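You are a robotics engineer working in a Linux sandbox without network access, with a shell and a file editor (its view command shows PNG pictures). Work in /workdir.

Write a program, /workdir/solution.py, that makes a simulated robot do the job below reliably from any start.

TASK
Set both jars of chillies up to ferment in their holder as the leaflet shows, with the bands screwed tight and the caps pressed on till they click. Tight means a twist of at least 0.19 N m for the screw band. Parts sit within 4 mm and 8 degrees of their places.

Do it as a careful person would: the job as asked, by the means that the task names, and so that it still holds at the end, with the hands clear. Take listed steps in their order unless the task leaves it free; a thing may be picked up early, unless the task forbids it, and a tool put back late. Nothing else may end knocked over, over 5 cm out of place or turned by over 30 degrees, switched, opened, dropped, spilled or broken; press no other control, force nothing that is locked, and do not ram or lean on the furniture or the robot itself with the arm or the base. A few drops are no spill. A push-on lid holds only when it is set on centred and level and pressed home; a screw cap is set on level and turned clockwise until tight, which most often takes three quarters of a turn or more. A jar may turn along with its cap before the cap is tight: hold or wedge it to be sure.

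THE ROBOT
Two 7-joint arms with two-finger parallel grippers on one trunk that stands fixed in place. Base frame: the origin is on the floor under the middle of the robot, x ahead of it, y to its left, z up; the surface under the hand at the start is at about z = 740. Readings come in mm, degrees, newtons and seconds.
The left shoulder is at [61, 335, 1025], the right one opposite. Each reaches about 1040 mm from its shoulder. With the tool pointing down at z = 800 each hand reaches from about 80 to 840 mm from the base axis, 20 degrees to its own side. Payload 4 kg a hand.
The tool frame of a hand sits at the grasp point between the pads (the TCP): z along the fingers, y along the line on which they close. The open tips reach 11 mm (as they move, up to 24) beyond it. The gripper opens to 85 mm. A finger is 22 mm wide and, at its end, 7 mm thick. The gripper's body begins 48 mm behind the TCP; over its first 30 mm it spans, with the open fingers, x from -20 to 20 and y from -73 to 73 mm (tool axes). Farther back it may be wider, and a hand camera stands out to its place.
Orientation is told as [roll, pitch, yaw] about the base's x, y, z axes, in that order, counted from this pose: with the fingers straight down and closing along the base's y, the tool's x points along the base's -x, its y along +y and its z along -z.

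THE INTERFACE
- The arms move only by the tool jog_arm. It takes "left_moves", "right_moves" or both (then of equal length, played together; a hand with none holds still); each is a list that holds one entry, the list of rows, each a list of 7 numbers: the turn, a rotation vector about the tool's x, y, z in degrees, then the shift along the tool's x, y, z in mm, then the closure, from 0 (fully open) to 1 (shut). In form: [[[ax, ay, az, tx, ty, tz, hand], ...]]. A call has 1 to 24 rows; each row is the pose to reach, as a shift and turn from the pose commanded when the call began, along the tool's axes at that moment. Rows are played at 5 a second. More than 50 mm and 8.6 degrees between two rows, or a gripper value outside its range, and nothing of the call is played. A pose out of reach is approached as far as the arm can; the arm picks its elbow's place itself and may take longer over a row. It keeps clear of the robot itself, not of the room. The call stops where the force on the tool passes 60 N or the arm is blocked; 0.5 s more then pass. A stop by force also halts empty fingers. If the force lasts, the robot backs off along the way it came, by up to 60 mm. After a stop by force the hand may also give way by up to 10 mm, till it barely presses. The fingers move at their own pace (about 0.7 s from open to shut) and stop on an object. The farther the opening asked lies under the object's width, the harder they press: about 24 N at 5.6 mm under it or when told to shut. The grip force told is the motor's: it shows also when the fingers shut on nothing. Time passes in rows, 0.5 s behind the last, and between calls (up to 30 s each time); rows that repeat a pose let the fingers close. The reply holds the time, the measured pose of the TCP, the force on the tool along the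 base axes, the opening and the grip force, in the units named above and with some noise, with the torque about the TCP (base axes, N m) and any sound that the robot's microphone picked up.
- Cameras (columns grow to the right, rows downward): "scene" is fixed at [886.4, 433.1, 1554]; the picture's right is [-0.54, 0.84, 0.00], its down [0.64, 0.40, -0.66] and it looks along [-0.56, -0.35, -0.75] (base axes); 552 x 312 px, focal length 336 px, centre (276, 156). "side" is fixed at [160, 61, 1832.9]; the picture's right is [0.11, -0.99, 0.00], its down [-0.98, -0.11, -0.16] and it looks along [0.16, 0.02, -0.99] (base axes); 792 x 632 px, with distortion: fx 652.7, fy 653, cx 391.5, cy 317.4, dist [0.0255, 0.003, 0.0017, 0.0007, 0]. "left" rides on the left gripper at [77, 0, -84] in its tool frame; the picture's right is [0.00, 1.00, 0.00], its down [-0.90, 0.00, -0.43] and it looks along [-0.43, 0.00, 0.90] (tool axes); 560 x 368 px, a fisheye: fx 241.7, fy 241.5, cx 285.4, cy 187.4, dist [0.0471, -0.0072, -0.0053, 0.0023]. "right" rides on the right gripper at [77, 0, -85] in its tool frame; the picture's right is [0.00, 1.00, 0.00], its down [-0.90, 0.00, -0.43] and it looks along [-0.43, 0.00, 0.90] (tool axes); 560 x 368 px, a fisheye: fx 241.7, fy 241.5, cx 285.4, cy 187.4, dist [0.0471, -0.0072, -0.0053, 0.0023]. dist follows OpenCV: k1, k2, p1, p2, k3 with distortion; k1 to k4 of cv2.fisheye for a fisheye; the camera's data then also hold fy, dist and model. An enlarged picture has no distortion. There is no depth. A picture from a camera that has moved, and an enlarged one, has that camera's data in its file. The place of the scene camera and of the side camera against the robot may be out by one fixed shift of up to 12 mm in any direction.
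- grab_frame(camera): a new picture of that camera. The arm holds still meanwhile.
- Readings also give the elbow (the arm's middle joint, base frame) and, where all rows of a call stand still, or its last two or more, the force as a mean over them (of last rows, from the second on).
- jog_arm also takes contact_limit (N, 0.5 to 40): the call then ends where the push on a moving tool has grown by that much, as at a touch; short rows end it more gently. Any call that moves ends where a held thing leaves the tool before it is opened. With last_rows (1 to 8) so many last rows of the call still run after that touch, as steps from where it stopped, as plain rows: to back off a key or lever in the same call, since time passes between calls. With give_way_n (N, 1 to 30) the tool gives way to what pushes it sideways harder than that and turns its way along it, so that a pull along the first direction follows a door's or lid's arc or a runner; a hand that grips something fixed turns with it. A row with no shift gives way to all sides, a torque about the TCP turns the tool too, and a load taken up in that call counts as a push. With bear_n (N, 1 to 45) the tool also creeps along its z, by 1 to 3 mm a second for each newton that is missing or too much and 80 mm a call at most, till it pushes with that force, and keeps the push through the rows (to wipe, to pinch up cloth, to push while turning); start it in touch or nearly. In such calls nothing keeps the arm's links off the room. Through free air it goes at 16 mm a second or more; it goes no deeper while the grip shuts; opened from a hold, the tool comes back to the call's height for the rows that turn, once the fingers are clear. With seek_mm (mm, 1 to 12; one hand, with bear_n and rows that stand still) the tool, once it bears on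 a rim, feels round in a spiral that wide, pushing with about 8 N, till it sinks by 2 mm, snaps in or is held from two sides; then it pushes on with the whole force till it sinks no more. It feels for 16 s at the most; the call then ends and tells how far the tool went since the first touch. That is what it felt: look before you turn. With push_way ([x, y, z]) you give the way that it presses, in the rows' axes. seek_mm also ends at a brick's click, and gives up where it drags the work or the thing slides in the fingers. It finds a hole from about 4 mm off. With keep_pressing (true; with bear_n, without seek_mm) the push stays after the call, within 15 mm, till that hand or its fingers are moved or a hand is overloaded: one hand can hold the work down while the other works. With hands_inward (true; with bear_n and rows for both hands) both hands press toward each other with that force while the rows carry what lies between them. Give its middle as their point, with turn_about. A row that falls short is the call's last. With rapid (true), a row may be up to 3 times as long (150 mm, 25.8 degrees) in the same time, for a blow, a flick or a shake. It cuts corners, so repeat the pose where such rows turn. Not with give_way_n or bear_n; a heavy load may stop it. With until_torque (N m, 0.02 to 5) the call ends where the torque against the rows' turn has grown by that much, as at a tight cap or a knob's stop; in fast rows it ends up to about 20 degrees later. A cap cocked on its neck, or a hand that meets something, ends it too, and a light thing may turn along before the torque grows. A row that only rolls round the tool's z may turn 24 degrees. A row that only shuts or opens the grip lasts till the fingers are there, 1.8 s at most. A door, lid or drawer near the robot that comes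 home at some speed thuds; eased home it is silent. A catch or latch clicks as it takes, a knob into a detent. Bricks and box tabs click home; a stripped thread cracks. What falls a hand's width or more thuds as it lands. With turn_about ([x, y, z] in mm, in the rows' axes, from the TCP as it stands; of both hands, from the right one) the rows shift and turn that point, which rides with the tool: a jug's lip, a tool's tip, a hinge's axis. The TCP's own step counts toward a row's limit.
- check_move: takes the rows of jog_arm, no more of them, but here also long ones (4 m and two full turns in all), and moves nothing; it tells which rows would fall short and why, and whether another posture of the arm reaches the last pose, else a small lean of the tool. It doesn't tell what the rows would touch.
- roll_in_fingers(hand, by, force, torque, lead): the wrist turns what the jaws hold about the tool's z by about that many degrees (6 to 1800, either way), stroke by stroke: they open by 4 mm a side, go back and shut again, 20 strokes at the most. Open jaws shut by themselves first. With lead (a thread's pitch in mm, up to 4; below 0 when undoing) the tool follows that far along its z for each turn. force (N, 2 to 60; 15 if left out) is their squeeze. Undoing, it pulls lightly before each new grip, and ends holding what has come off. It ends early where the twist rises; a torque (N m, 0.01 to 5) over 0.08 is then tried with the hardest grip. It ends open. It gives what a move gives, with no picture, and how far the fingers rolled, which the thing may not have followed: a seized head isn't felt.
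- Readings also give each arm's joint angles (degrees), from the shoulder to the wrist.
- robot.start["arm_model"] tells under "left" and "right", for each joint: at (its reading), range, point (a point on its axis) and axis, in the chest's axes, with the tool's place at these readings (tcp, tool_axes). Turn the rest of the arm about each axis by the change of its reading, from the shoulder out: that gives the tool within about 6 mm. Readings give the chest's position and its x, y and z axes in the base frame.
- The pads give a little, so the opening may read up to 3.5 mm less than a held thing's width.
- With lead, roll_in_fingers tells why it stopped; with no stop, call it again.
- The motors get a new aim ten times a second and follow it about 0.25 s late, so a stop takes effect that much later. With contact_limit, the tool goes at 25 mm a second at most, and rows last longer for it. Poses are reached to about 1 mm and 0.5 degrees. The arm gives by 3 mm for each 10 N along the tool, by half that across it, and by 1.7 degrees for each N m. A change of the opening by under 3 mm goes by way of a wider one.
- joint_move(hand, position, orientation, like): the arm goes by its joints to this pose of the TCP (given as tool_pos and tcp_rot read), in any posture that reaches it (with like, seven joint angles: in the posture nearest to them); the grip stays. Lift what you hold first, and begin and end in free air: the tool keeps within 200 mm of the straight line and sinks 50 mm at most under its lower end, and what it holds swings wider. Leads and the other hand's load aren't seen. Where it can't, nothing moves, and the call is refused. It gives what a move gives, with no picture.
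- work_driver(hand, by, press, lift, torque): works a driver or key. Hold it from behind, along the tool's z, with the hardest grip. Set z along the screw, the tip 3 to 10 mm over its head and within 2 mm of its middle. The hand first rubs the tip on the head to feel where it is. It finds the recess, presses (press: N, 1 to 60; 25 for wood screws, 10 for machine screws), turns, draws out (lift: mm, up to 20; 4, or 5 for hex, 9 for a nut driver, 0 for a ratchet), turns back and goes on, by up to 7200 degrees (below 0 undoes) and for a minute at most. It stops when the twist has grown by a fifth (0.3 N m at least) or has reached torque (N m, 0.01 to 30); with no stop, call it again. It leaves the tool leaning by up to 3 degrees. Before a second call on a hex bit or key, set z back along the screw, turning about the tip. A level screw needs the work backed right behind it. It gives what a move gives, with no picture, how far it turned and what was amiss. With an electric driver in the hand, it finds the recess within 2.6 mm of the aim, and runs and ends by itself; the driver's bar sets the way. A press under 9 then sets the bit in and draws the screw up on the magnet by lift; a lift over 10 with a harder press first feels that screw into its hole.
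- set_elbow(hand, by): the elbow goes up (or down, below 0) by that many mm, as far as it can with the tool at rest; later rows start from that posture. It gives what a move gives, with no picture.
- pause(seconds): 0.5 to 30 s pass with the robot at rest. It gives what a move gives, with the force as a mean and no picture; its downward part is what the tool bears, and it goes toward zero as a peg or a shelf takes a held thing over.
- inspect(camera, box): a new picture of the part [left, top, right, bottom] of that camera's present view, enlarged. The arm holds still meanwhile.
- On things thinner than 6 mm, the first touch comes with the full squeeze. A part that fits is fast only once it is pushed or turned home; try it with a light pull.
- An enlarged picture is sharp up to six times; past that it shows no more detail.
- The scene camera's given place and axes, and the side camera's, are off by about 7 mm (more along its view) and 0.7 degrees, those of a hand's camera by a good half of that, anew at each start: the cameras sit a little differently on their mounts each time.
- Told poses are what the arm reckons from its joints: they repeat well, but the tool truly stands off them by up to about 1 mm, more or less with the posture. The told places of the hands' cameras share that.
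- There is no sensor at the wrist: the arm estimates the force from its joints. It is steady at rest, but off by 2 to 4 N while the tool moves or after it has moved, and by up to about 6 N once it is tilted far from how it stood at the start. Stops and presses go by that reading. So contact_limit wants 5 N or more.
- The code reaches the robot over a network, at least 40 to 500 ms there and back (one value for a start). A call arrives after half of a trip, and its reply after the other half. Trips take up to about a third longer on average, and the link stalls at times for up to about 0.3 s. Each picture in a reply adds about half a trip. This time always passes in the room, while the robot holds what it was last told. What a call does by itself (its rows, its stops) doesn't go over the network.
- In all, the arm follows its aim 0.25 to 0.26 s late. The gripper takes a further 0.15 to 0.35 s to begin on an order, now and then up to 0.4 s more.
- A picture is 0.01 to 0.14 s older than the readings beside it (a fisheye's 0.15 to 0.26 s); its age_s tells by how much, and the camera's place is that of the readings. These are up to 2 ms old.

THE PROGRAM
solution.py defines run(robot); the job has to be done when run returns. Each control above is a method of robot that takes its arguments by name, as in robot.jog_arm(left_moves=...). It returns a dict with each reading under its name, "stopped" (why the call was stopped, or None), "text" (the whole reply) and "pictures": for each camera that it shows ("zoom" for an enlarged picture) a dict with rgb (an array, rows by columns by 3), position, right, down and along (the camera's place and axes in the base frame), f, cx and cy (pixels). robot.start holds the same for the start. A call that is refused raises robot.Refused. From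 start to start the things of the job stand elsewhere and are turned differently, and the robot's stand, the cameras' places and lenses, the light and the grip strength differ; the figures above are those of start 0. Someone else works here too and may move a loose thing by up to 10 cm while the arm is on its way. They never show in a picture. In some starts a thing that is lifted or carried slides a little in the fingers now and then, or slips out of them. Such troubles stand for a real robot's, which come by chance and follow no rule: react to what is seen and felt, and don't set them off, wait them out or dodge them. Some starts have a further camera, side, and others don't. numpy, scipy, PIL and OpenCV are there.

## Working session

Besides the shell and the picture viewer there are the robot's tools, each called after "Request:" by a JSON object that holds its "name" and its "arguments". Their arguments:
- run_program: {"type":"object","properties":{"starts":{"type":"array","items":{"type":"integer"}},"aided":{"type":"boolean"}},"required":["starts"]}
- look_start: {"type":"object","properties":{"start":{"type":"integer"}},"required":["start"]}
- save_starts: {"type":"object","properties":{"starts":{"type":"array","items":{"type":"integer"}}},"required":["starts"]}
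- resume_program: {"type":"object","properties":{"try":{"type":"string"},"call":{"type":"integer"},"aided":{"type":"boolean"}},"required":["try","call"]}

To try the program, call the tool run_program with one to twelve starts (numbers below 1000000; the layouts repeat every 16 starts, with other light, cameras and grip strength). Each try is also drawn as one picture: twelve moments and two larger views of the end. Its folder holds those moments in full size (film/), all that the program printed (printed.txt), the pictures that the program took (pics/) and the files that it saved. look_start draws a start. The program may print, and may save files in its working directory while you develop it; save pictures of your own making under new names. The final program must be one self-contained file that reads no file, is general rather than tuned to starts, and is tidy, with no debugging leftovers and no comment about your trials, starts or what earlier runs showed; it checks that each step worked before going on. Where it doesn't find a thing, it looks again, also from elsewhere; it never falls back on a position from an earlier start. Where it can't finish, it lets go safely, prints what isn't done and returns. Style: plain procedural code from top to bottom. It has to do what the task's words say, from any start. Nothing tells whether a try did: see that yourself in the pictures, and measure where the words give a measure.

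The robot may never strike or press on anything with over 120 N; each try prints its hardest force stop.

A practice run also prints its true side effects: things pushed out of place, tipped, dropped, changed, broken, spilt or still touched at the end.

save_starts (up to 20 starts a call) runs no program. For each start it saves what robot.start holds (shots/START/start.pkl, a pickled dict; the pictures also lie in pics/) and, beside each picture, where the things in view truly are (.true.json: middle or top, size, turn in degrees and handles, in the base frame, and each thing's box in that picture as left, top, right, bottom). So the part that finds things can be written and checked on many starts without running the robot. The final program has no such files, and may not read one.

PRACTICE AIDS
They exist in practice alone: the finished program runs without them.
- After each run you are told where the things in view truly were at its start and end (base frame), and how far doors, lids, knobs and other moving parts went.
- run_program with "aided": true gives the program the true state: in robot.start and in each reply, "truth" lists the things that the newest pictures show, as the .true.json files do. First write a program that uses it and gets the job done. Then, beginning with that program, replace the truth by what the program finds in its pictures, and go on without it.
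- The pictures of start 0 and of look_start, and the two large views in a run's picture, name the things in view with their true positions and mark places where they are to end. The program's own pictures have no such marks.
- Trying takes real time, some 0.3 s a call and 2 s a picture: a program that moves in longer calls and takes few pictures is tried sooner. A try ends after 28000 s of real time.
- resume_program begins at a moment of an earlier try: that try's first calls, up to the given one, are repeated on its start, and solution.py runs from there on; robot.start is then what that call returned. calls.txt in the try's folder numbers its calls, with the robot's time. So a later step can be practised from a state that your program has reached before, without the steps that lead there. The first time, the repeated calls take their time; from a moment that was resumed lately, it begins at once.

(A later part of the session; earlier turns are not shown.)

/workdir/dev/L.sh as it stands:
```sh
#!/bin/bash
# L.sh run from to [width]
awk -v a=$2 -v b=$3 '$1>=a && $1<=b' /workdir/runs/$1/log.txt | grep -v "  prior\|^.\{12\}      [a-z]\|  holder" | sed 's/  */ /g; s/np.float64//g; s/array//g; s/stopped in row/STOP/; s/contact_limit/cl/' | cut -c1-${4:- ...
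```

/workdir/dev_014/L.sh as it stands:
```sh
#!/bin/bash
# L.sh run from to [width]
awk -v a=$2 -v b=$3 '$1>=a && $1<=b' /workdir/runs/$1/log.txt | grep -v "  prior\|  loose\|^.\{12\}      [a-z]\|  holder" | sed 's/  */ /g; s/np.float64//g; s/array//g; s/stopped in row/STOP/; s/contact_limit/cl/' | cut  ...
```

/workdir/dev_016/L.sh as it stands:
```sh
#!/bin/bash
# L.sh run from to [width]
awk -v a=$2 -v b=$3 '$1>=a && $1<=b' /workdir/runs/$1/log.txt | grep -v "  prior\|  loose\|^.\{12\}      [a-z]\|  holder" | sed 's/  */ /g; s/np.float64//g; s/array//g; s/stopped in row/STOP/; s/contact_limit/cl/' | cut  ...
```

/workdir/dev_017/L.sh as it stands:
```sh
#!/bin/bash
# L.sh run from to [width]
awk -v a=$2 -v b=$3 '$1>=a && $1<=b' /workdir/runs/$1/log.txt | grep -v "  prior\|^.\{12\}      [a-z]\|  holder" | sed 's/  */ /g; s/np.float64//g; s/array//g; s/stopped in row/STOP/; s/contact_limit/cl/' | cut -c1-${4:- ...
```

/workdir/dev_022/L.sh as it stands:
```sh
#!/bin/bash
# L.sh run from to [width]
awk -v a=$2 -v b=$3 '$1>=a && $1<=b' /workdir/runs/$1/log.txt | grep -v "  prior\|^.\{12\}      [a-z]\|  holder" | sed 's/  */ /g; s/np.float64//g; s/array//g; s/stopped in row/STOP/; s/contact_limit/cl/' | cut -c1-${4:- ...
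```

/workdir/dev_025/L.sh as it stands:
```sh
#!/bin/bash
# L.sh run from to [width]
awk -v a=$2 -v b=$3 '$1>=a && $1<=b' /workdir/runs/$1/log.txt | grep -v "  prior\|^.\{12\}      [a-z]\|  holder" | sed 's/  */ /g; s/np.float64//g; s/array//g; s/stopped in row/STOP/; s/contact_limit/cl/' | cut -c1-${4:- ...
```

Request:
{"name": "run_program", "arguments": {"starts": [163,167,144,149], "aided": true}}

```text
start 163: the program ran to its end; ended at 257 s after 165 calls; force stops 0; side effects: fj weight0 is still touched; pressed on wallx+ with the arm or base; picture: runs/029_start163/film.png
truly, at the start (base frame, mm): red chilli jar middle [657.0, 444.0, 795.0], turned 171.0 degrees; pickling weight middle [603.0, 349.0, 763.0], turned -76.0 degrees; grommet lid middle [472.0, 525.0, 762.0], turned 118.0 degrees; airlock cup middle [439.0, 447.0, 783.0], turned 167.0 degrees; airlock bell middle [290.0, 208.0, 758.0], turned 63.0 degrees; green chilli jar middle [592.0, -24.0, 800.0], turned -105.0 degrees; pickling weight middle [530.0, -228.0, 760.0], turned 43.0 degrees; grommet lid middle [373.0, -63.0, 762.0], turned 156.0 degrees; airlock cup middle [548.0, 318.0, 783.0], turned -170.0 degrees; airlock bell middle [529.0, -25.0, 768.0], turned 80.0 degrees; screw band middle [421.0, 357.0, 758.0], turned -16.0 degrees; airlock cap middle [355.0, 442.0, 756.0], turned 38.0 degrees; screw band middle [397.0, -203.0, 758.0], turned -23.0 degrees; airlock cap middle [638.0, -147.0, 753.0], turned -111.0 degrees; jar holder middle [520.0, 160.0, 765.0], turned -90.0 degrees; blue prep board middle [470.0, 160.0, 753.0], turned -90.0 degrees
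truly, at the end (base frame, mm): red chilli jar middle [521.0, 215.0, 812.0], turned 165.0 degrees; pickling weight middle [594.0, 398.0, 877.0], turned -124.0 degrees; grommet lid middle [472.0, 525.0, 762.0], turned 118.0 degrees; airlock cup middle [439.0, 447.0, 783.0], turned 167.0 degrees; airlock bell middle [290.0, 208.0, 758.0], turned 63.0 degrees; green chilli jar middle [520.0, 106.0, 812.0], turned 165.0 degrees; pickling weight middle [524.0, -175.0, 763.0], turned 168.0 degrees; grommet lid middle [373.0, -63.0, 762.0], turned 156.0 degrees; airlock cup middle [548.0, 318.0, 783.0], turned -170.0 degrees; airlock bell middle [529.0, -25.0, 768.0], turned 80.0 degrees; screw band middle [421.0, 357.0, 758.0], turned -16.0 degrees; airlock cap middle [355.0, 442.0, 756.0], turned 38.0 degrees; screw band middle [397.0, -203.0, 758.0], turned -23.0 degrees; airlock cap middle [638.0, -147.0, 753.0], turned -111.0 degrees; jar holder middle [520.0, 160.0, 765.0], turned -90.0 degrees; blue prep board middle [470.0, 160.0, 753.0], turned -90.0 degrees
[163] While getting clear: the left arm stopped in row 2 (left hand): the arm was blocked (upper arm on something outside); the commanded pose is now the measured one
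[165] While getting clear: the left arm stopped in row 2 (left hand): the arm was blocked (upper arm on something outside); the commanded pose is now the measured one
[165] Not done: the jars are not set up: the left arm stopped in row 2 (left hand): the arm was blocked (upper arm on something outside); the commanded pose is now the measured one

start 167: the program ran to its end; ended at 746 s after 482 calls; force stops 0; side effects: none; picture: runs/029_start167/film.png
truly, at the start (base frame, mm): red chilli jar middle [286.0, 260.0, 795.0], turned 72.0 degrees; pickling weight middle [386.0, 132.0, 763.0], turned 163.0 degrees; grommet lid middle [523.0, 336.0, 762.0], turned 1.0 degrees; airlock cup middle [616.0, 45.0, 783.0], turned -19.0 degrees; airlock bell middle [328.0, -148.0, 768.0], turned -27.0 degrees; green chilli jar middle [546.0, -395.0, 800.0], turned -146.0 degrees; pickling weight middle [429.0, -74.0, 763.0], turned -9.0 degrees; grommet lid middle [574.0, -282.0, 762.0], turned 162.0 degrees; airlock cup middle [313.0, 69.0, 783.0], turned -57.0 degrees; airlock bell middle [312.0, -272.0, 768.0], turned 12.0 degrees; screw band middle [560.0, 243.0, 758.0], turned 116.0 degrees; airlock cap middle [419.0, 287.0, 756.0], turned -154.0 degrees; screw band middle [391.0, -260.0, 758.0], turned -78.0 degrees; airlock cap middle [318.0, -335.0, 756.0], turned -70.0 degrees; jar holder middle [520.0, -40.0, 765.0], turned -90.0 degrees; blue prep board middle [470.0, -40.0, 753.0], turned -90.0 degrees
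truly, at the end (base frame, mm): red chilli jar middle [521.0, 16.0, 812.0], turned -86.0 degrees; pickling weight middle [522.0, 19.0, 845.0], turned 144.0 degrees; grommet lid middle [521.0, 15.0, 870.0], turned 158.0 degrees; airlock cup middle [616.0, 45.0, 783.0], turned -19.0 degrees; airlock bell middle [328.0, -148.0, 768.0], turned -27.0 degrees; green chilli jar middle [520.0, -95.0, 812.0], turned -58.0 degrees; pickling weight middle [521.0, -93.0, 846.0], turned -137.0 degrees; grommet lid middle [575.0, -276.0, 765.0], turned -145.0 degrees; airlock cup middle [313.0, 69.0, 783.0], turned -57.0 degrees; airlock bell middle [312.0, -272.0, 768.0], turned 12.0 degrees; screw band middle [560.0, 243.0, 758.0], turned 116.0 degrees; airlock cap middle [419.0, 287.0, 756.0], turned -154.0 degrees; screw band middle [391.0, -259.0, 758.0], turned -78.0 degrees; airlock cap middle [318.0, -335.0, 756.0], turned -70.0 degrees; jar holder middle [520.0, -40.0, 765.0], turned -90.0 degrees; blue prep board middle [470.0, -40.0, 753.0], turned -90.0 degrees
[167] While getting clear: the left arm stopped in row 2 (left hand): the arm was blocked (upper arm on something outside); the commanded pose is now the measured one
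[226] green jar: the weight sits askew
[239] green jar: the fingers met something beside the weight
[253] green jar: the fingers did not close on the weight
[273] green jar: the fingers did not close on the weight
[290] green jar: the fingers did not close on the weight
[310] green jar: the fingers did not close on the weight
[323] green jar: the fingers did not close on the weight
[338] green jar: the fingers did not close on the weight
[351] green jar: the fingers did not close on the weight
[362] green jar: the fingers did not close on the weight
[380] green jar: the fingers did not close on the weight
[391] green jar: the fingers did not close on the weight
[442] red jar: the fingers met something beside the lid

start 144: the program ran to its end; ended at 531 s after 347 calls; force stops 0; side effects: pressed on wallx+ with the arm or base; picture: runs/029_start144/film.png
truly, at the start (base frame, mm): red chilli jar middle [574.0, 419.0, 800.0], turned -80.0 degrees; pickling weight middle [516.0, 245.0, 763.0], turned -114.0 degrees; grommet lid middle [392.0, 280.0, 762.0], turned 71.0 degrees; airlock cup middle [296.0, 355.0, 783.0], turned 150.0 degrees; airlock bell middle [302.0, -46.0, 768.0], turned 36.0 degrees; green chilli jar middle [547.0, -173.0, 800.0], turned -94.0 degrees; pickling weight middle [242.0, -85.0, 758.0], turned -125.0 degrees; grommet lid middle [302.0, -276.0, 762.0], turned -58.0 degrees; airlock cup middle [291.0, 38.0, 783.0], turned 103.0 degrees; airlock bell middle [238.0, -145.0, 750.0], turned 89.0 degrees; screw band middle [292.0, 249.0, 758.0], turned -12.0 degrees; airlock cap middle [275.0, 174.0, 756.0], turned 75.0 degrees; screw band middle [341.0, -168.0, 758.0], turned 38.0 degrees; airlock cap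 middle [564.0, -264.0, 756.0], turned -38.0 degrees; jar holder middle [470.0, 60.0, 765.0], turned -90.0 degrees; blue prep board middle [420.0, 60.0, 753.0], turned -90.0 degrees
truly, at the end (base frame, mm): red chilli jar middle [470.0, 116.0, 812.0], turned -170.0 degrees; pickling weight middle [469.0, 116.0, 845.0], turned -161.0 degrees; grommet lid middle [470.0, 116.0, 868.0], turned 40.0 degrees; airlock cup middle [296.0, 355.0, 783.0], turned 150.0 degrees; airlock bell middle [302.0, -46.0, 768.0], turned 36.0 degrees; green chilli jar middle [469.0, 6.0, 812.0], turned 16.0 degrees; pickling weight middle [469.0, 6.0, 845.0], turned -29.0 degrees; grommet lid middle [469.0, 6.0, 868.0], turned -22.0 degrees; airlock cup middle [291.0, 38.0, 783.0], turned 103.0 degrees; airlock bell middle [238.0, -145.0, 750.0], turned 89.0 degrees; screw band middle [292.0, 249.0, 758.0], turned -12.0 degrees; airlock cap middle [275.0, 174.0, 756.0], turned 75.0 degrees; screw band middle [340.0, -168.0, 758.0], turned 38.0 degrees; airlock cap middle [564.0, -264.0, 756.0], turned -38.0 degrees; jar holder middle [470.0, 60.0, 765.0], turned -90.0 degrees; blue prep board middle [420.0, 60.0, 753.0], turned -90.0 degrees
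[160] While getting clear: the left arm stopped in row 4 (left hand): the arm was blocked (upper arm on something outside); the commanded pose is now the measured one
[269] While getting clear: the left arm stopped in row 8 (left hand): the arm was blocked (upper arm on something outside); the commanded pose is now the measured one
[281] green jar: the lid is not where it was
[300] green jar: the lid had fallen over and is stood up on the board

start 149: the program ran to its end; ended at 247 s after 155 calls; force stops 0; side effects: fj weight0 is still touched; picture: runs/029_start149/film.png
truly, at the start (base frame, mm): red chilli jar middle [642.0, 344.0, 800.0], turned -26.0 degrees; pickling weight middle [675.0, 457.0, 763.0], turned 107.0 degrees; grommet lid middle [361.0, 144.0, 762.0], turned -95.0 degrees; airlock cup middle [475.0, 265.0, 783.0], turned -99.0 degrees; airlock bell middle [669.0, 164.0, 768.0], turned 19.0 degrees; green chilli jar middle [634.0, -40.0, 800.0], turned 144.0 degrees; pickling weight middle [630.0, -159.0, 763.0], turned 165.0 degrees; grommet lid middle [537.0, 6.0, 762.0], turned 17.0 degrees; airlock cup middle [349.0, 287.0, 773.0], turned -154.0 degrees; airlock bell middle [345.0, 213.0, 758.0], turned 62.0 degrees; screw band middle [405.0, 398.0, 758.0], turned 124.0 degrees; airlock cap middle [489.0, 363.0, 756.0], turned 28.0 degrees; screw band middle [420.0, -73.0, 758.0], turned 164.0 degrees; airlock cap middle [421.0, -192.0, 756.0], turned -127.0 degrees; jar holder middle [570.0, 160.0, 765.0], turned -90.0 degrees; blue prep board middle [520.0, 160.0, 753.0], turned -90.0 degrees
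truly, at the end (base frame, mm): red chilli jar middle [570.0, 215.0, 812.0], turned -26.0 degrees; pickling weight middle [633.0, 458.0, 850.0], turned -43.0 degrees; grommet lid middle [361.0, 144.0, 762.0], turned -95.0 degrees; airlock cup middle [475.0, 265.0, 783.0], turned -99.0 degrees; airlock bell middle [669.0, 164.0, 768.0], turned 19.0 degrees; green chilli jar middle [570.0, 105.0, 812.0], turned 54.0 degrees; pickling weight middle [592.0, -156.0, 763.0], turned -67.0 degrees; grommet lid middle [537.0, 6.0, 762.0], turned 17.0 degrees; airlock cup middle [349.0, 287.0, 773.0], turned -154.0 degrees; airlock bell middle [345.0, 213.0, 758.0], turned 62.0 degrees; screw band middle [405.0, 398.0, 758.0], turned 124.0 degrees; airlock cap middle [489.0, 363.0, 756.0], turned 28.0 degrees; screw band middle [420.0, -73.0, 758.0], turned 164.0 degrees; airlock cap middle [421.0, -192.0, 756.0], turned -127.0 degrees; jar holder middle [570.0, 160.0, 765.0], turned -90.0 degrees; blue prep board middle [520.0, 160.0, 753.0], turned -90.0 degrees
[153] While getting clear: the left arm stopped in row 4 (left hand): the arm was blocked; the commanded pose is now the measured one
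[155] While getting clear: the left arm stopped in row 2 (left hand): the arm was blocked; the commanded pose is now the measured one
[155] Not done: the jars are not set up: the left arm stopped in row 2 (left hand): the arm was blocked; the commanded pose is now the measured one
```

```bash
cd /workdir; for s in 163 167 144 149; do echo == $s; grep -n "TOPPLE\|blocked" runs/029_start$s/log.txt | sed 's/  */ /g' | cut -c1-150 | head -12; done; echo; awk '$1>=155' runs/029_start163/joints.txt; awk '$1>=158 && $1<=172' runs/029_start167/joints.txt;  awk '$1>=152 && $1<=163' runs/029_start144/joints.txt; awk '$1>=147' runs/029_start149/joints.txt
```

```text
== 163
156: 147 225.2 TOPPLED weight
169: 162 254.2 TOPPLE FAILED the left arm stopped in row 23 (left hand): the arm was blocked (upper arm on something outside); the commanded pose is n
170: 163 255.0 PRINT While getting clear: the left arm stopped in row 2 (left hand): the arm was blocked (upper arm on something outside); the command
171: 165 256.8 PRINT While getting clear: the left arm stopped in row 2 (left hand): the arm was blocked (upper arm on something outside); the command
172: 165 256.8 PRINT Not done: the jars are not set up: the left arm stopped in row 2 (left hand): the arm was blocked (upper arm on something outside
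== 167
154: 147 242.0 TOPPLED weight
168: 164 273.9 TOPPLE FAILED the left arm stopped in row 20 (left hand): the arm was blocked (upper arm on something outside); the commanded pose is n
170: 167 276.4 PRINT While getting clear: the left arm stopped in row 2 (left hand): the arm was blocked (upper arm on something outside); the command
443: 412 618.5 TOPPLED lid
465: 434 650.6 TOPPLED lid
== 144
155: 144 243.1 TOPPLED weight
166: 157 262.6 TOPPLE FAILED the left arm stopped in row 19 (left hand): the arm was blocked (upper arm on something outside); the commanded pose is n
168: 160 268.1 PRINT While getting clear: the left arm stopped in row 4 (left hand): the arm was blocked (upper arm on something outside); the command
265: 247 385.5 TOPPLED lid
282: 266 415.0 TOPPLE FAILED the left arm stopped in row 20 (left hand): the arm was blocked (upper arm on something outside); the commanded pose is n
284: 269 419.3 PRINT While getting clear: the left arm stopped in row 8 (left hand): the arm was blocked (upper arm on something outside); the command
== 149
146: 135 213.6 TOPPLED weight
159: 150 241.8 TOPPLE FAILED the left arm stopped in row 18 (left hand): the arm was blocked; the commanded pose is now the measured one
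161: 153 244.7 PRINT While getting clear: the left arm stopped in row 4 (left hand): the arm was blocked; the commanded pose is now the measured one
162: 155 246.5 PRINT While getting clear: the left arm stopped in row 2 (left hand): the arm was blocked; the commanded pose is now the measured one
163: 155 246.5 PRINT Not done: the jars are not set up: the left arm stopped in row 2 (left hand): the arm was blocked; the commanded pose is now the 

156 left [612, 378, 805, -105, -38, 10] [-36, 71, -40, 56, 3, 81, -62] [375, 569, 1168] take
158 left [608, 361, 786, -105, -38, 10] [-36, 71, -39, 59, 3, 77, -63] [379, 567, 1164] take
159 left [608, 362, 787, -105, -38, 10] [-36, 71, -39, 59, 3, 77, -63] [379, 567, 1165] set_fingers
160 left [608, 362, 816, -105, -38, 10] [-36, 68, -39, 58, 2, 80, -64] [373, 563, 1183] take
158 left [414, 140, 805, -165, -10, 39] [8, 56, -12, 80, -10, 79, -28] [405, 289, 1262] take
160 left [398, 135, 786, -165, -10, 39] [8, 56, -12, 84, -11, 75, -27] [407, 285, 1258] take
161 left [398, 135, 787, -165, -10, 39] [8, 56, -12, 84, -11, 75, -27] [407, 287, 1259] set_fingers
162 left [398, 135, 817, -165, -10, 39] [8, 53, -12, 84, -11, 78, -28] [394, 289, 1277] take
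165 left [405, 153, 862, -284, -43, 44] [-29, 72, -56, 85, 2, 78, 86] [403, 532, 1162] recover
168 left [399, 136, 812, -165, -10, 39] [8, 54, -11, 84, -12, 78, -27] [395, 285, 1275] travel
169 left [399, 135, 786, -165, -10, 39] [9, 56, -11, 84, -12, 75, -26] [406, 282, 1259] put_back
170 left [400, 135, 786, -165, -10, 39] [9, 56, -11, 84, -12, 75, -26] [407, 282, 1258] set_fingers
171 left [399, 135, 821, -165, -10, 39] [9, 53, -11, 84, -12, 79, -27] [391, 286, 1280] let_go
153 left [525, 256, 786, -135, -28, 28] [-17, 64, -23, 69, -6, 80, -41] [418, 447, 1213] take
154 left [525, 256, 786, -135, -28, 28] [-17, 64, -23, 69, -6, 80, -41] [418, 447, 1213] set_fingers
155 left [525, 256, 817, -135, -28, 28] [-17, 61, -23, 69, -7, 82, -42] [408, 444, 1232] take
158 left [522, 262, 876, -226, -54, 11] [-48, 66, -56, 85, -2, 66, 54] [313, 619, 1197] recover
161 left [526, 256, 811, -135, -28, 28] [-12, 60, -13, 68, -14, 84, -36] [415, 414, 1235] travel
162 left [526, 256, 787, -135, -28, 28] [-12, 62, -13, 69, -15, 81, -35] [422, 416, 1222] put_back
163 left [526, 256, 787, -135, -28, 28] [-12, 62, -12, 68, -14, 81, -36] [422, 414, 1222] set_fingers
147 left [678, 445, 786, -255, 39, 10] [4, 70, -6, 47, 42, 83, 54] [455, 304, 1167] set_fingers
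148 left [678, 444, 817, -255, 39, 10] [4, 68, -6, 47, 42, 86, 56] [449, 305, 1184] take
151 left [622, 481, 854, -230, -44, -42] [-77, 79, -69, 91, 10, 34, 88] [145, 733, 1109] recover
```

```bash
cd /workdir && dev/L.sh 029_start167 150 256 160 | grep -v "MEAS\|loose\|CHECK\| mv " ; dev/L.sh 029_start144 140 347 160 | grep "CLOSE\|PRINT\|PLACED\|TOPP\|====\|LOWER\|HELD"
```

```text
 152 251.6 grasp (([ 398.7, 136.2, 786.3, -165. , -10.4, 38.6, 0. ]), 32) cpu 0.1
 156 259.5 CLOSE weight [385.4 131.8 750.4] tilt 0.6 score 1.00 | err [-0.5 -0.1 0.4] tilt 0 yaw 163.0 cpu 1.5
 157 259.5 grasp (([ 399. , 135.4, 786.3, -165. , -10.4, 38.6, 0. ]), 32) cpu 0.1
 164 273.9 TOPPLE FAILED the left arm STOP 20 (left hand): the arm was blocked (upper arm on something outside); the commanded pose is now the measured one
 167 276.4 PRINT While getting clear: the left arm STOP 2 (left hand): the arm was blocked (upper arm on something outside); the commanded pose is now the measu
 171 287.6 ===== red jar weight
 172 287.6 grasp (([ 385.6, 131.4, 778.2, -165. , -5.2, 19.3, 0. ]), 32) cpu 0.1
 175 289.9 CLOSE weight [386.8 131.9 750.7] tilt 0.5 score 0.95 | err [-0.2 0. 0.7] tilt 0 yaw 163.0 cpu 1.3
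 176 289.9 grasp (([ 386.8, 131.9, 789.9, -165. , 0. , -0. , 0. ]), 32) cpu 0.3
 179 294.2 CLOSE weight [386.6 132.2 750.4] tilt 0.3 score 0.97 | err [-0.4 0.2 0.4] tilt 0 yaw 163.0 cpu 0.6
 180 294.2 grasp (([ 386.6, 132.2, 789.9, -165. , 0. , -0. , 0. ]), 32) cpu 0.3
 187 305.1 HELD weight [479. 14.7 900.6] tilt 0.2 score 0.92 | err [-1. -0.4 0.6] tilt 1 yaw 148.0 tool [-0.6 -0.3 39.1] [ 0.2 -0.1]
 188 305.1 TARGET [518.5 14.4] pocket [518.5 14.4]
 191 311.1 LOWER above 0.4 foot [518.7 14.6 79.2]
 195 315.6 PLACED weight [518.8 14.5 832.6] tilt 0.3 score 0.95 | err [-1.2 -0.4 0.6] tilt 0 yaw 147.0 shift [0.3 0.1 0.6]
 195 315.6 ===== green jar weight
 198 321.2 grasp (([ 477.8, -340. , 789.9, -180. , 0. , -0. , 0. ]), 32) cpu 0.3
 201 325.5 CLOSE weight [ 470.9 -336.6 749.5] tilt 2.2 score 0.40 | err [-0.7 -2.2 -7.5] tilt 90 yaw -155.0 cpu 0.4
 202 325.5 grasp (([ 470.9, -336.6, 789.9, -180. , 0. , -0. , 0. ]), 32) cpu 0.3
 209 336.4 HELD weight [476.8 -95.1 900.5] tilt 0.6 score 0.39 | err [-1.2 -5.2 -1.5] tilt 108 yaw -152.0 tool [-1.6 -0.1 43.6] [0.1 0.3]
 210 336.4 TARGET [519.6 -95.8] pocket [519.6 -95.8]
 213 343.1 LOWER above -0.2 foot [519.5 -96.4 74.1]
 217 347.9 PLACED weight [ 517.6 -100.4 832.6] tilt 3.8 score 0.59 | err [ -2.6 -12.1 -4.4] tilt 109 yaw -151.0 shift [-2. -4.5 0.6]
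 217 347.9 CENTRE [ 2. 4.5 -0.6]
 226 360.4 PLACED weight [520.3 -93. 843.4] tilt 11.0 score 0.63 | err [ 1.7 -5.4 11.1] tilt 130 yaw -135.0 shift [ 0.7 2.9 11.4]
 226 360.4 PRINT green jar: the weight sits askew
 228 362.0 grasp (([ 524.2, -97.3, 885.7, -145.1, 8.1, 1.8, -0. ]), 22) cpu 0.6
 231 365.6 CLOSE weight [519.4 -96. 846. ] tilt 17.4 score 0.66 | err [ 2.2 -7.1 13.4] tilt 130 yaw -135.0 cpu 0.4
 232 365.6 grasp (([ 524.1, -94.8, 888.2, -165.4, -0. , -0. , 0. ]), 32) cpu 0.5
 235 369.4 CLOSE weight [519. -96.3 845.5] tilt 17.1 score 0.65 | err [ 1.6 -7. 13. ] tilt 130 yaw -135.0 cpu 0.4
 236 369.4 grasp (([ 523.4, -94.7, 884.7, -160.3, 0. , -0. , 0. ]), 22) cpu 0.6
 239 374.9 PRINT green jar: the fingers met something beside the weight
 243 381.2 grasp (([ 523.4, -94.7, 884.7, -340.3, 0. , -0. , 0. ]), 22) cpu 0.4
 247 389.2 CLOSE weight [520.4 -95.5 847.2] tilt 11.6 score 0.44 | err [ 2. -7.1 14.9] tilt 130 yaw -134.0 cpu 0.3
 248 389.2 grasp (([ 523.6, -95. , 889.7, -350.1, 0. , 0. , -0. ]), 32) cpu 0.5
 253 397.8 PRINT green jar: the fingers did not close on the weight
 255 399.2 grasp (([ 526.5, -95.7, 886.6, -320.4, 1.7, 7. , -0. ]), 22) cpu 0.5
 142 240.6 LOWER above 11.1 foot [ 450.6 -129.6 -3.9]
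 144 243.1 TOPPLED weight
 149 250.1 CLOSE weight [516.1 245.8 750.2] tilt 0.2 score 0.99 | err [0.2 0.8 0.2] tilt 0 yaw -114.0 cpu 0.8
 157 262.6 TOPPLE FAILED the left arm STOP 19 (left hand): the arm was blocked (upper arm on something outside); the commanded pose is now the measured one
 160 268.1 PRINT While getting clear: the left arm STOP 4 (left hand): the arm was blocked (upper arm on something outside); the commanded pose is now the measu
 164 278.3 ===== red jar weight
 168 280.5 CLOSE weight [515.6 246.6 750.1] tilt 0.2 score 0.98 | err [-0.3 0.6 0.1] tilt 0 yaw -115.0 cpu 0.5
 172 283.9 CLOSE weight [515.7 246.3 750.1] tilt 0.1 score 0.95 | err [-0.3 0.3 0.1] tilt 0 yaw -115.0 cpu 0.4
 180 294.6 HELD weight [431.9 116.8 900. ] tilt 0.1 score 0.81 | err [-0.1 -0.2 -0. ] tilt 0 yaw -160.0 tool [-0.4 -0.7 39.4] [ 0. -0.]
 184 300.4 LOWER above 0.1 foot [469.3 116.6 78.6]
 188 304.7 PLACED weight [466.4 118.5 832.3] tilt 0.1 score 0.97 | err [0.3 0.5 0.3] tilt 0 yaw -161.0 shift [-3.3 2.5 0.3]
 197 317.1 PLACED weight [469.5 116.1 832.3] tilt 0.2 score 0.99 | err [0.5 0. 0.3] tilt 0 yaw -161.0 shift [-0.1 0.1 0.3]
 197 317.1 ===== green jar weight
 203 325.9 CLOSE weight [ 438.4 -132.1 746.5] tilt 1.0 score 0.48 | err [ -5.4 -2.2 -10.5] tilt 90 yaw -82.0 cpu 0.5
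 211 336.6 HELD weight [428.4 11.2 902.7] tilt 19.5 score 0.48 | err [ -7.3 4.5 -10. ] tilt 91 yaw -90.0 tool [-2.3 -5.3 37.5] [19. 3.1]
 216 343.3 LOWER above 0.4 foot [468.4 5.6 84.1]
 220 348.0 PLACED weight [466.1 7.4 832.6] tilt 0.2 score 0.98 | err [-0.9 0.4 0.6] tilt 0 yaw -29.0 shift [-2.8 1.6 0.6]
 229 359.9 PLACED weight [468.4 6.1 832.7] tilt 0.2 score 0.94 | err [-0.5 0. 0.7] tilt 0 yaw -29.0 shift [-0.4 0.3 0.7]
 233 363.6 CLOSE lid [ 301. -275.5 750.1] tilt 0.4 score 0.98 | err [-1. 0.4 0.1] tilt 0 yaw -58.0 cpu 2.2
 245 382.8 LOWER above 11.5 foot [ 308.4 -278.2 -3.5]
 247 385.5 TOPPLED lid
 258 400.7 CLOSE lid [391.8 280.5 750. ] tilt 0.2 score 1.00 | err [-0.2 0.5 -0. ] tilt 0 yaw 71.0 cpu 1.2
 266 415.0 TOPPLE FAILED the left arm STOP 20 (left hand): the arm was blocked (upper arm on something outside); the commanded pose is now the measured one
 269 419.3 PRINT While getting clear: the left arm STOP 8 (left hand): the arm was blocked (upper arm on something outside); the commanded pose is now the measu
 274 431.1 ===== green jar lid
 281 439.6 PRINT green jar: the lid is not where it was
 286 449.4 CLOSE lid [ 313.2 -272.5 774. ] tilt 134.7 score 0.92 | err [ 0.1 -0.7 0.5] tilt 135 yaw 157.0 cpu 0.9
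 295 464.1 HELD lid [ 307.4 -279.3 789.5] tilt 44.6 score 0.51 | err [-0.8 -0.2 0. ] tilt 45 yaw -16.0 tool [ 6.2 0.1 14. ] [-57.1 0.4]
 298 468.4 LOWER above 16.2 foot [ 308.5 -278.9 1.2]
 300 471.3 PRINT green jar: the lid had fallen over and is stood up on the board
 305 475.1 CLOSE lid [ 307.4 -277.7 750.3] tilt 0.3 score 0.98 | err [-0.6 0.3 0.3] tilt 0 yaw -7.0 cpu 1.1
 313 487.1 HELD lid [431.8 6.6 903.2] tilt 9.8 score 0.89 | err [-1.3 -0.4 -0. ] tilt 10 yaw -22.0 tool [ 1.4 0.1 35.2] [-9.7 0.4]
 317 492.1 LOWER above 3.3 foot [468.7 6.2 94.3]
 321 497.1 PLACED lid [469.1 6.5 855.8] tilt 0.3 score 0.97 | err [ 0.1 0.5 -0.2] tilt 0 yaw -22.0 shift [ 0. 0.6 -0.2]
 321 497.1 ===== red jar lid
 327 506.2 CLOSE lid [391.5 280.5 749.4] tilt 0.2 score 0.98 | err [ 0.5 0.5 -0.6] tilt 0 yaw 70.0 cpu 1.1
 331 510.1 CLOSE lid [391. 280.4 750.3] tilt 0.2 score 0.98 | err [0. 0.4 0.3] tilt 0 yaw 70.0 cpu 0.6
 339 520.8 HELD lid [430.5 116.2 900.9] tilt 0.2 score 0.85 | err [ 0.4 0.2 -0.1] tilt 0 yaw 40.0 tool [ 0.1 -0.3 36.2] [-0.1 -0. ]
 343 525.9 LOWER above 3.1 foot [470.1 116.2 94.1]
 347 530.6 PLACED lid [469.8 116.7 855.8] tilt 0.2 score 0.96 | err [-0.2 0.6 -0.2] tilt 0 yaw 40.0 shift [ 0.1 0.6 -0.2]
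```

```bash
cd /workdir; ls; ls runs | tail -30; wc -l dev/*.py; cat dev/build.sh
```

```text
dev
dev_013
dev_014
dev_016
dev_017
dev_022
dev_025
pics
runs
shots
solution.py
start0
025_start151
025_start152
025_start153
025_start154
025_start155
025_start156
025_start157
025_start158
025_start159
025_start160
026_start161
026_start162
026_start163
026_start164
026_start165
026_start166
026_start167
026_start168
026_start169
026_start170
026_start171
026_start172
027_start163
027_start167
027_start172
028_start172
029_start144
029_start149
029_start163
029_start167
   146 dev/a_head.py
   420 dev/b_vis.py
    18 dev/bias.py
   277 dev/c_arm.py
   759 dev/d_task.py
     5 dev/ed.py
    15 dev/endoff.py
    16 dev/mont.py
    40 dev/off.py
    38 dev/rp.py
    13 dev/t_cal.py
    20 dev/t_close.py
    38 dev/t_col.py
    54 dev/t_dim.py
    17 dev/t_dim0.py
    14 dev/t_fing.py
     8 dev/t_j.py
    25 dev/t_surv.py
    14 dev/tight.py
   109 dev/v0.py
    14 dev/wd.py
    77 dev/x_core.py
    54 dev/x_mech.py
    16 dev/x_run.py
   131 dev/z_debug.py
  2338 total
#!/bin/bash
cd /workdir; cat dev/a_head.py dev/b_vis.py dev/c_arm.py dev/d_task.py > /tmp/final.py
if [ "$1" = final ]; then cp /tmp/final.py solution.py; else cat /tmp/final.py dev/z_debug.py > solution.py; [ -n "$1" ] && echo "$1" >> solution.py; fi
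python3 -c "import ast;ast.parse(open('solution.py').read())"; python3 -m pyflakes /tmp/final.py 2>/dev/null; wc -l /tmp/final.py
```

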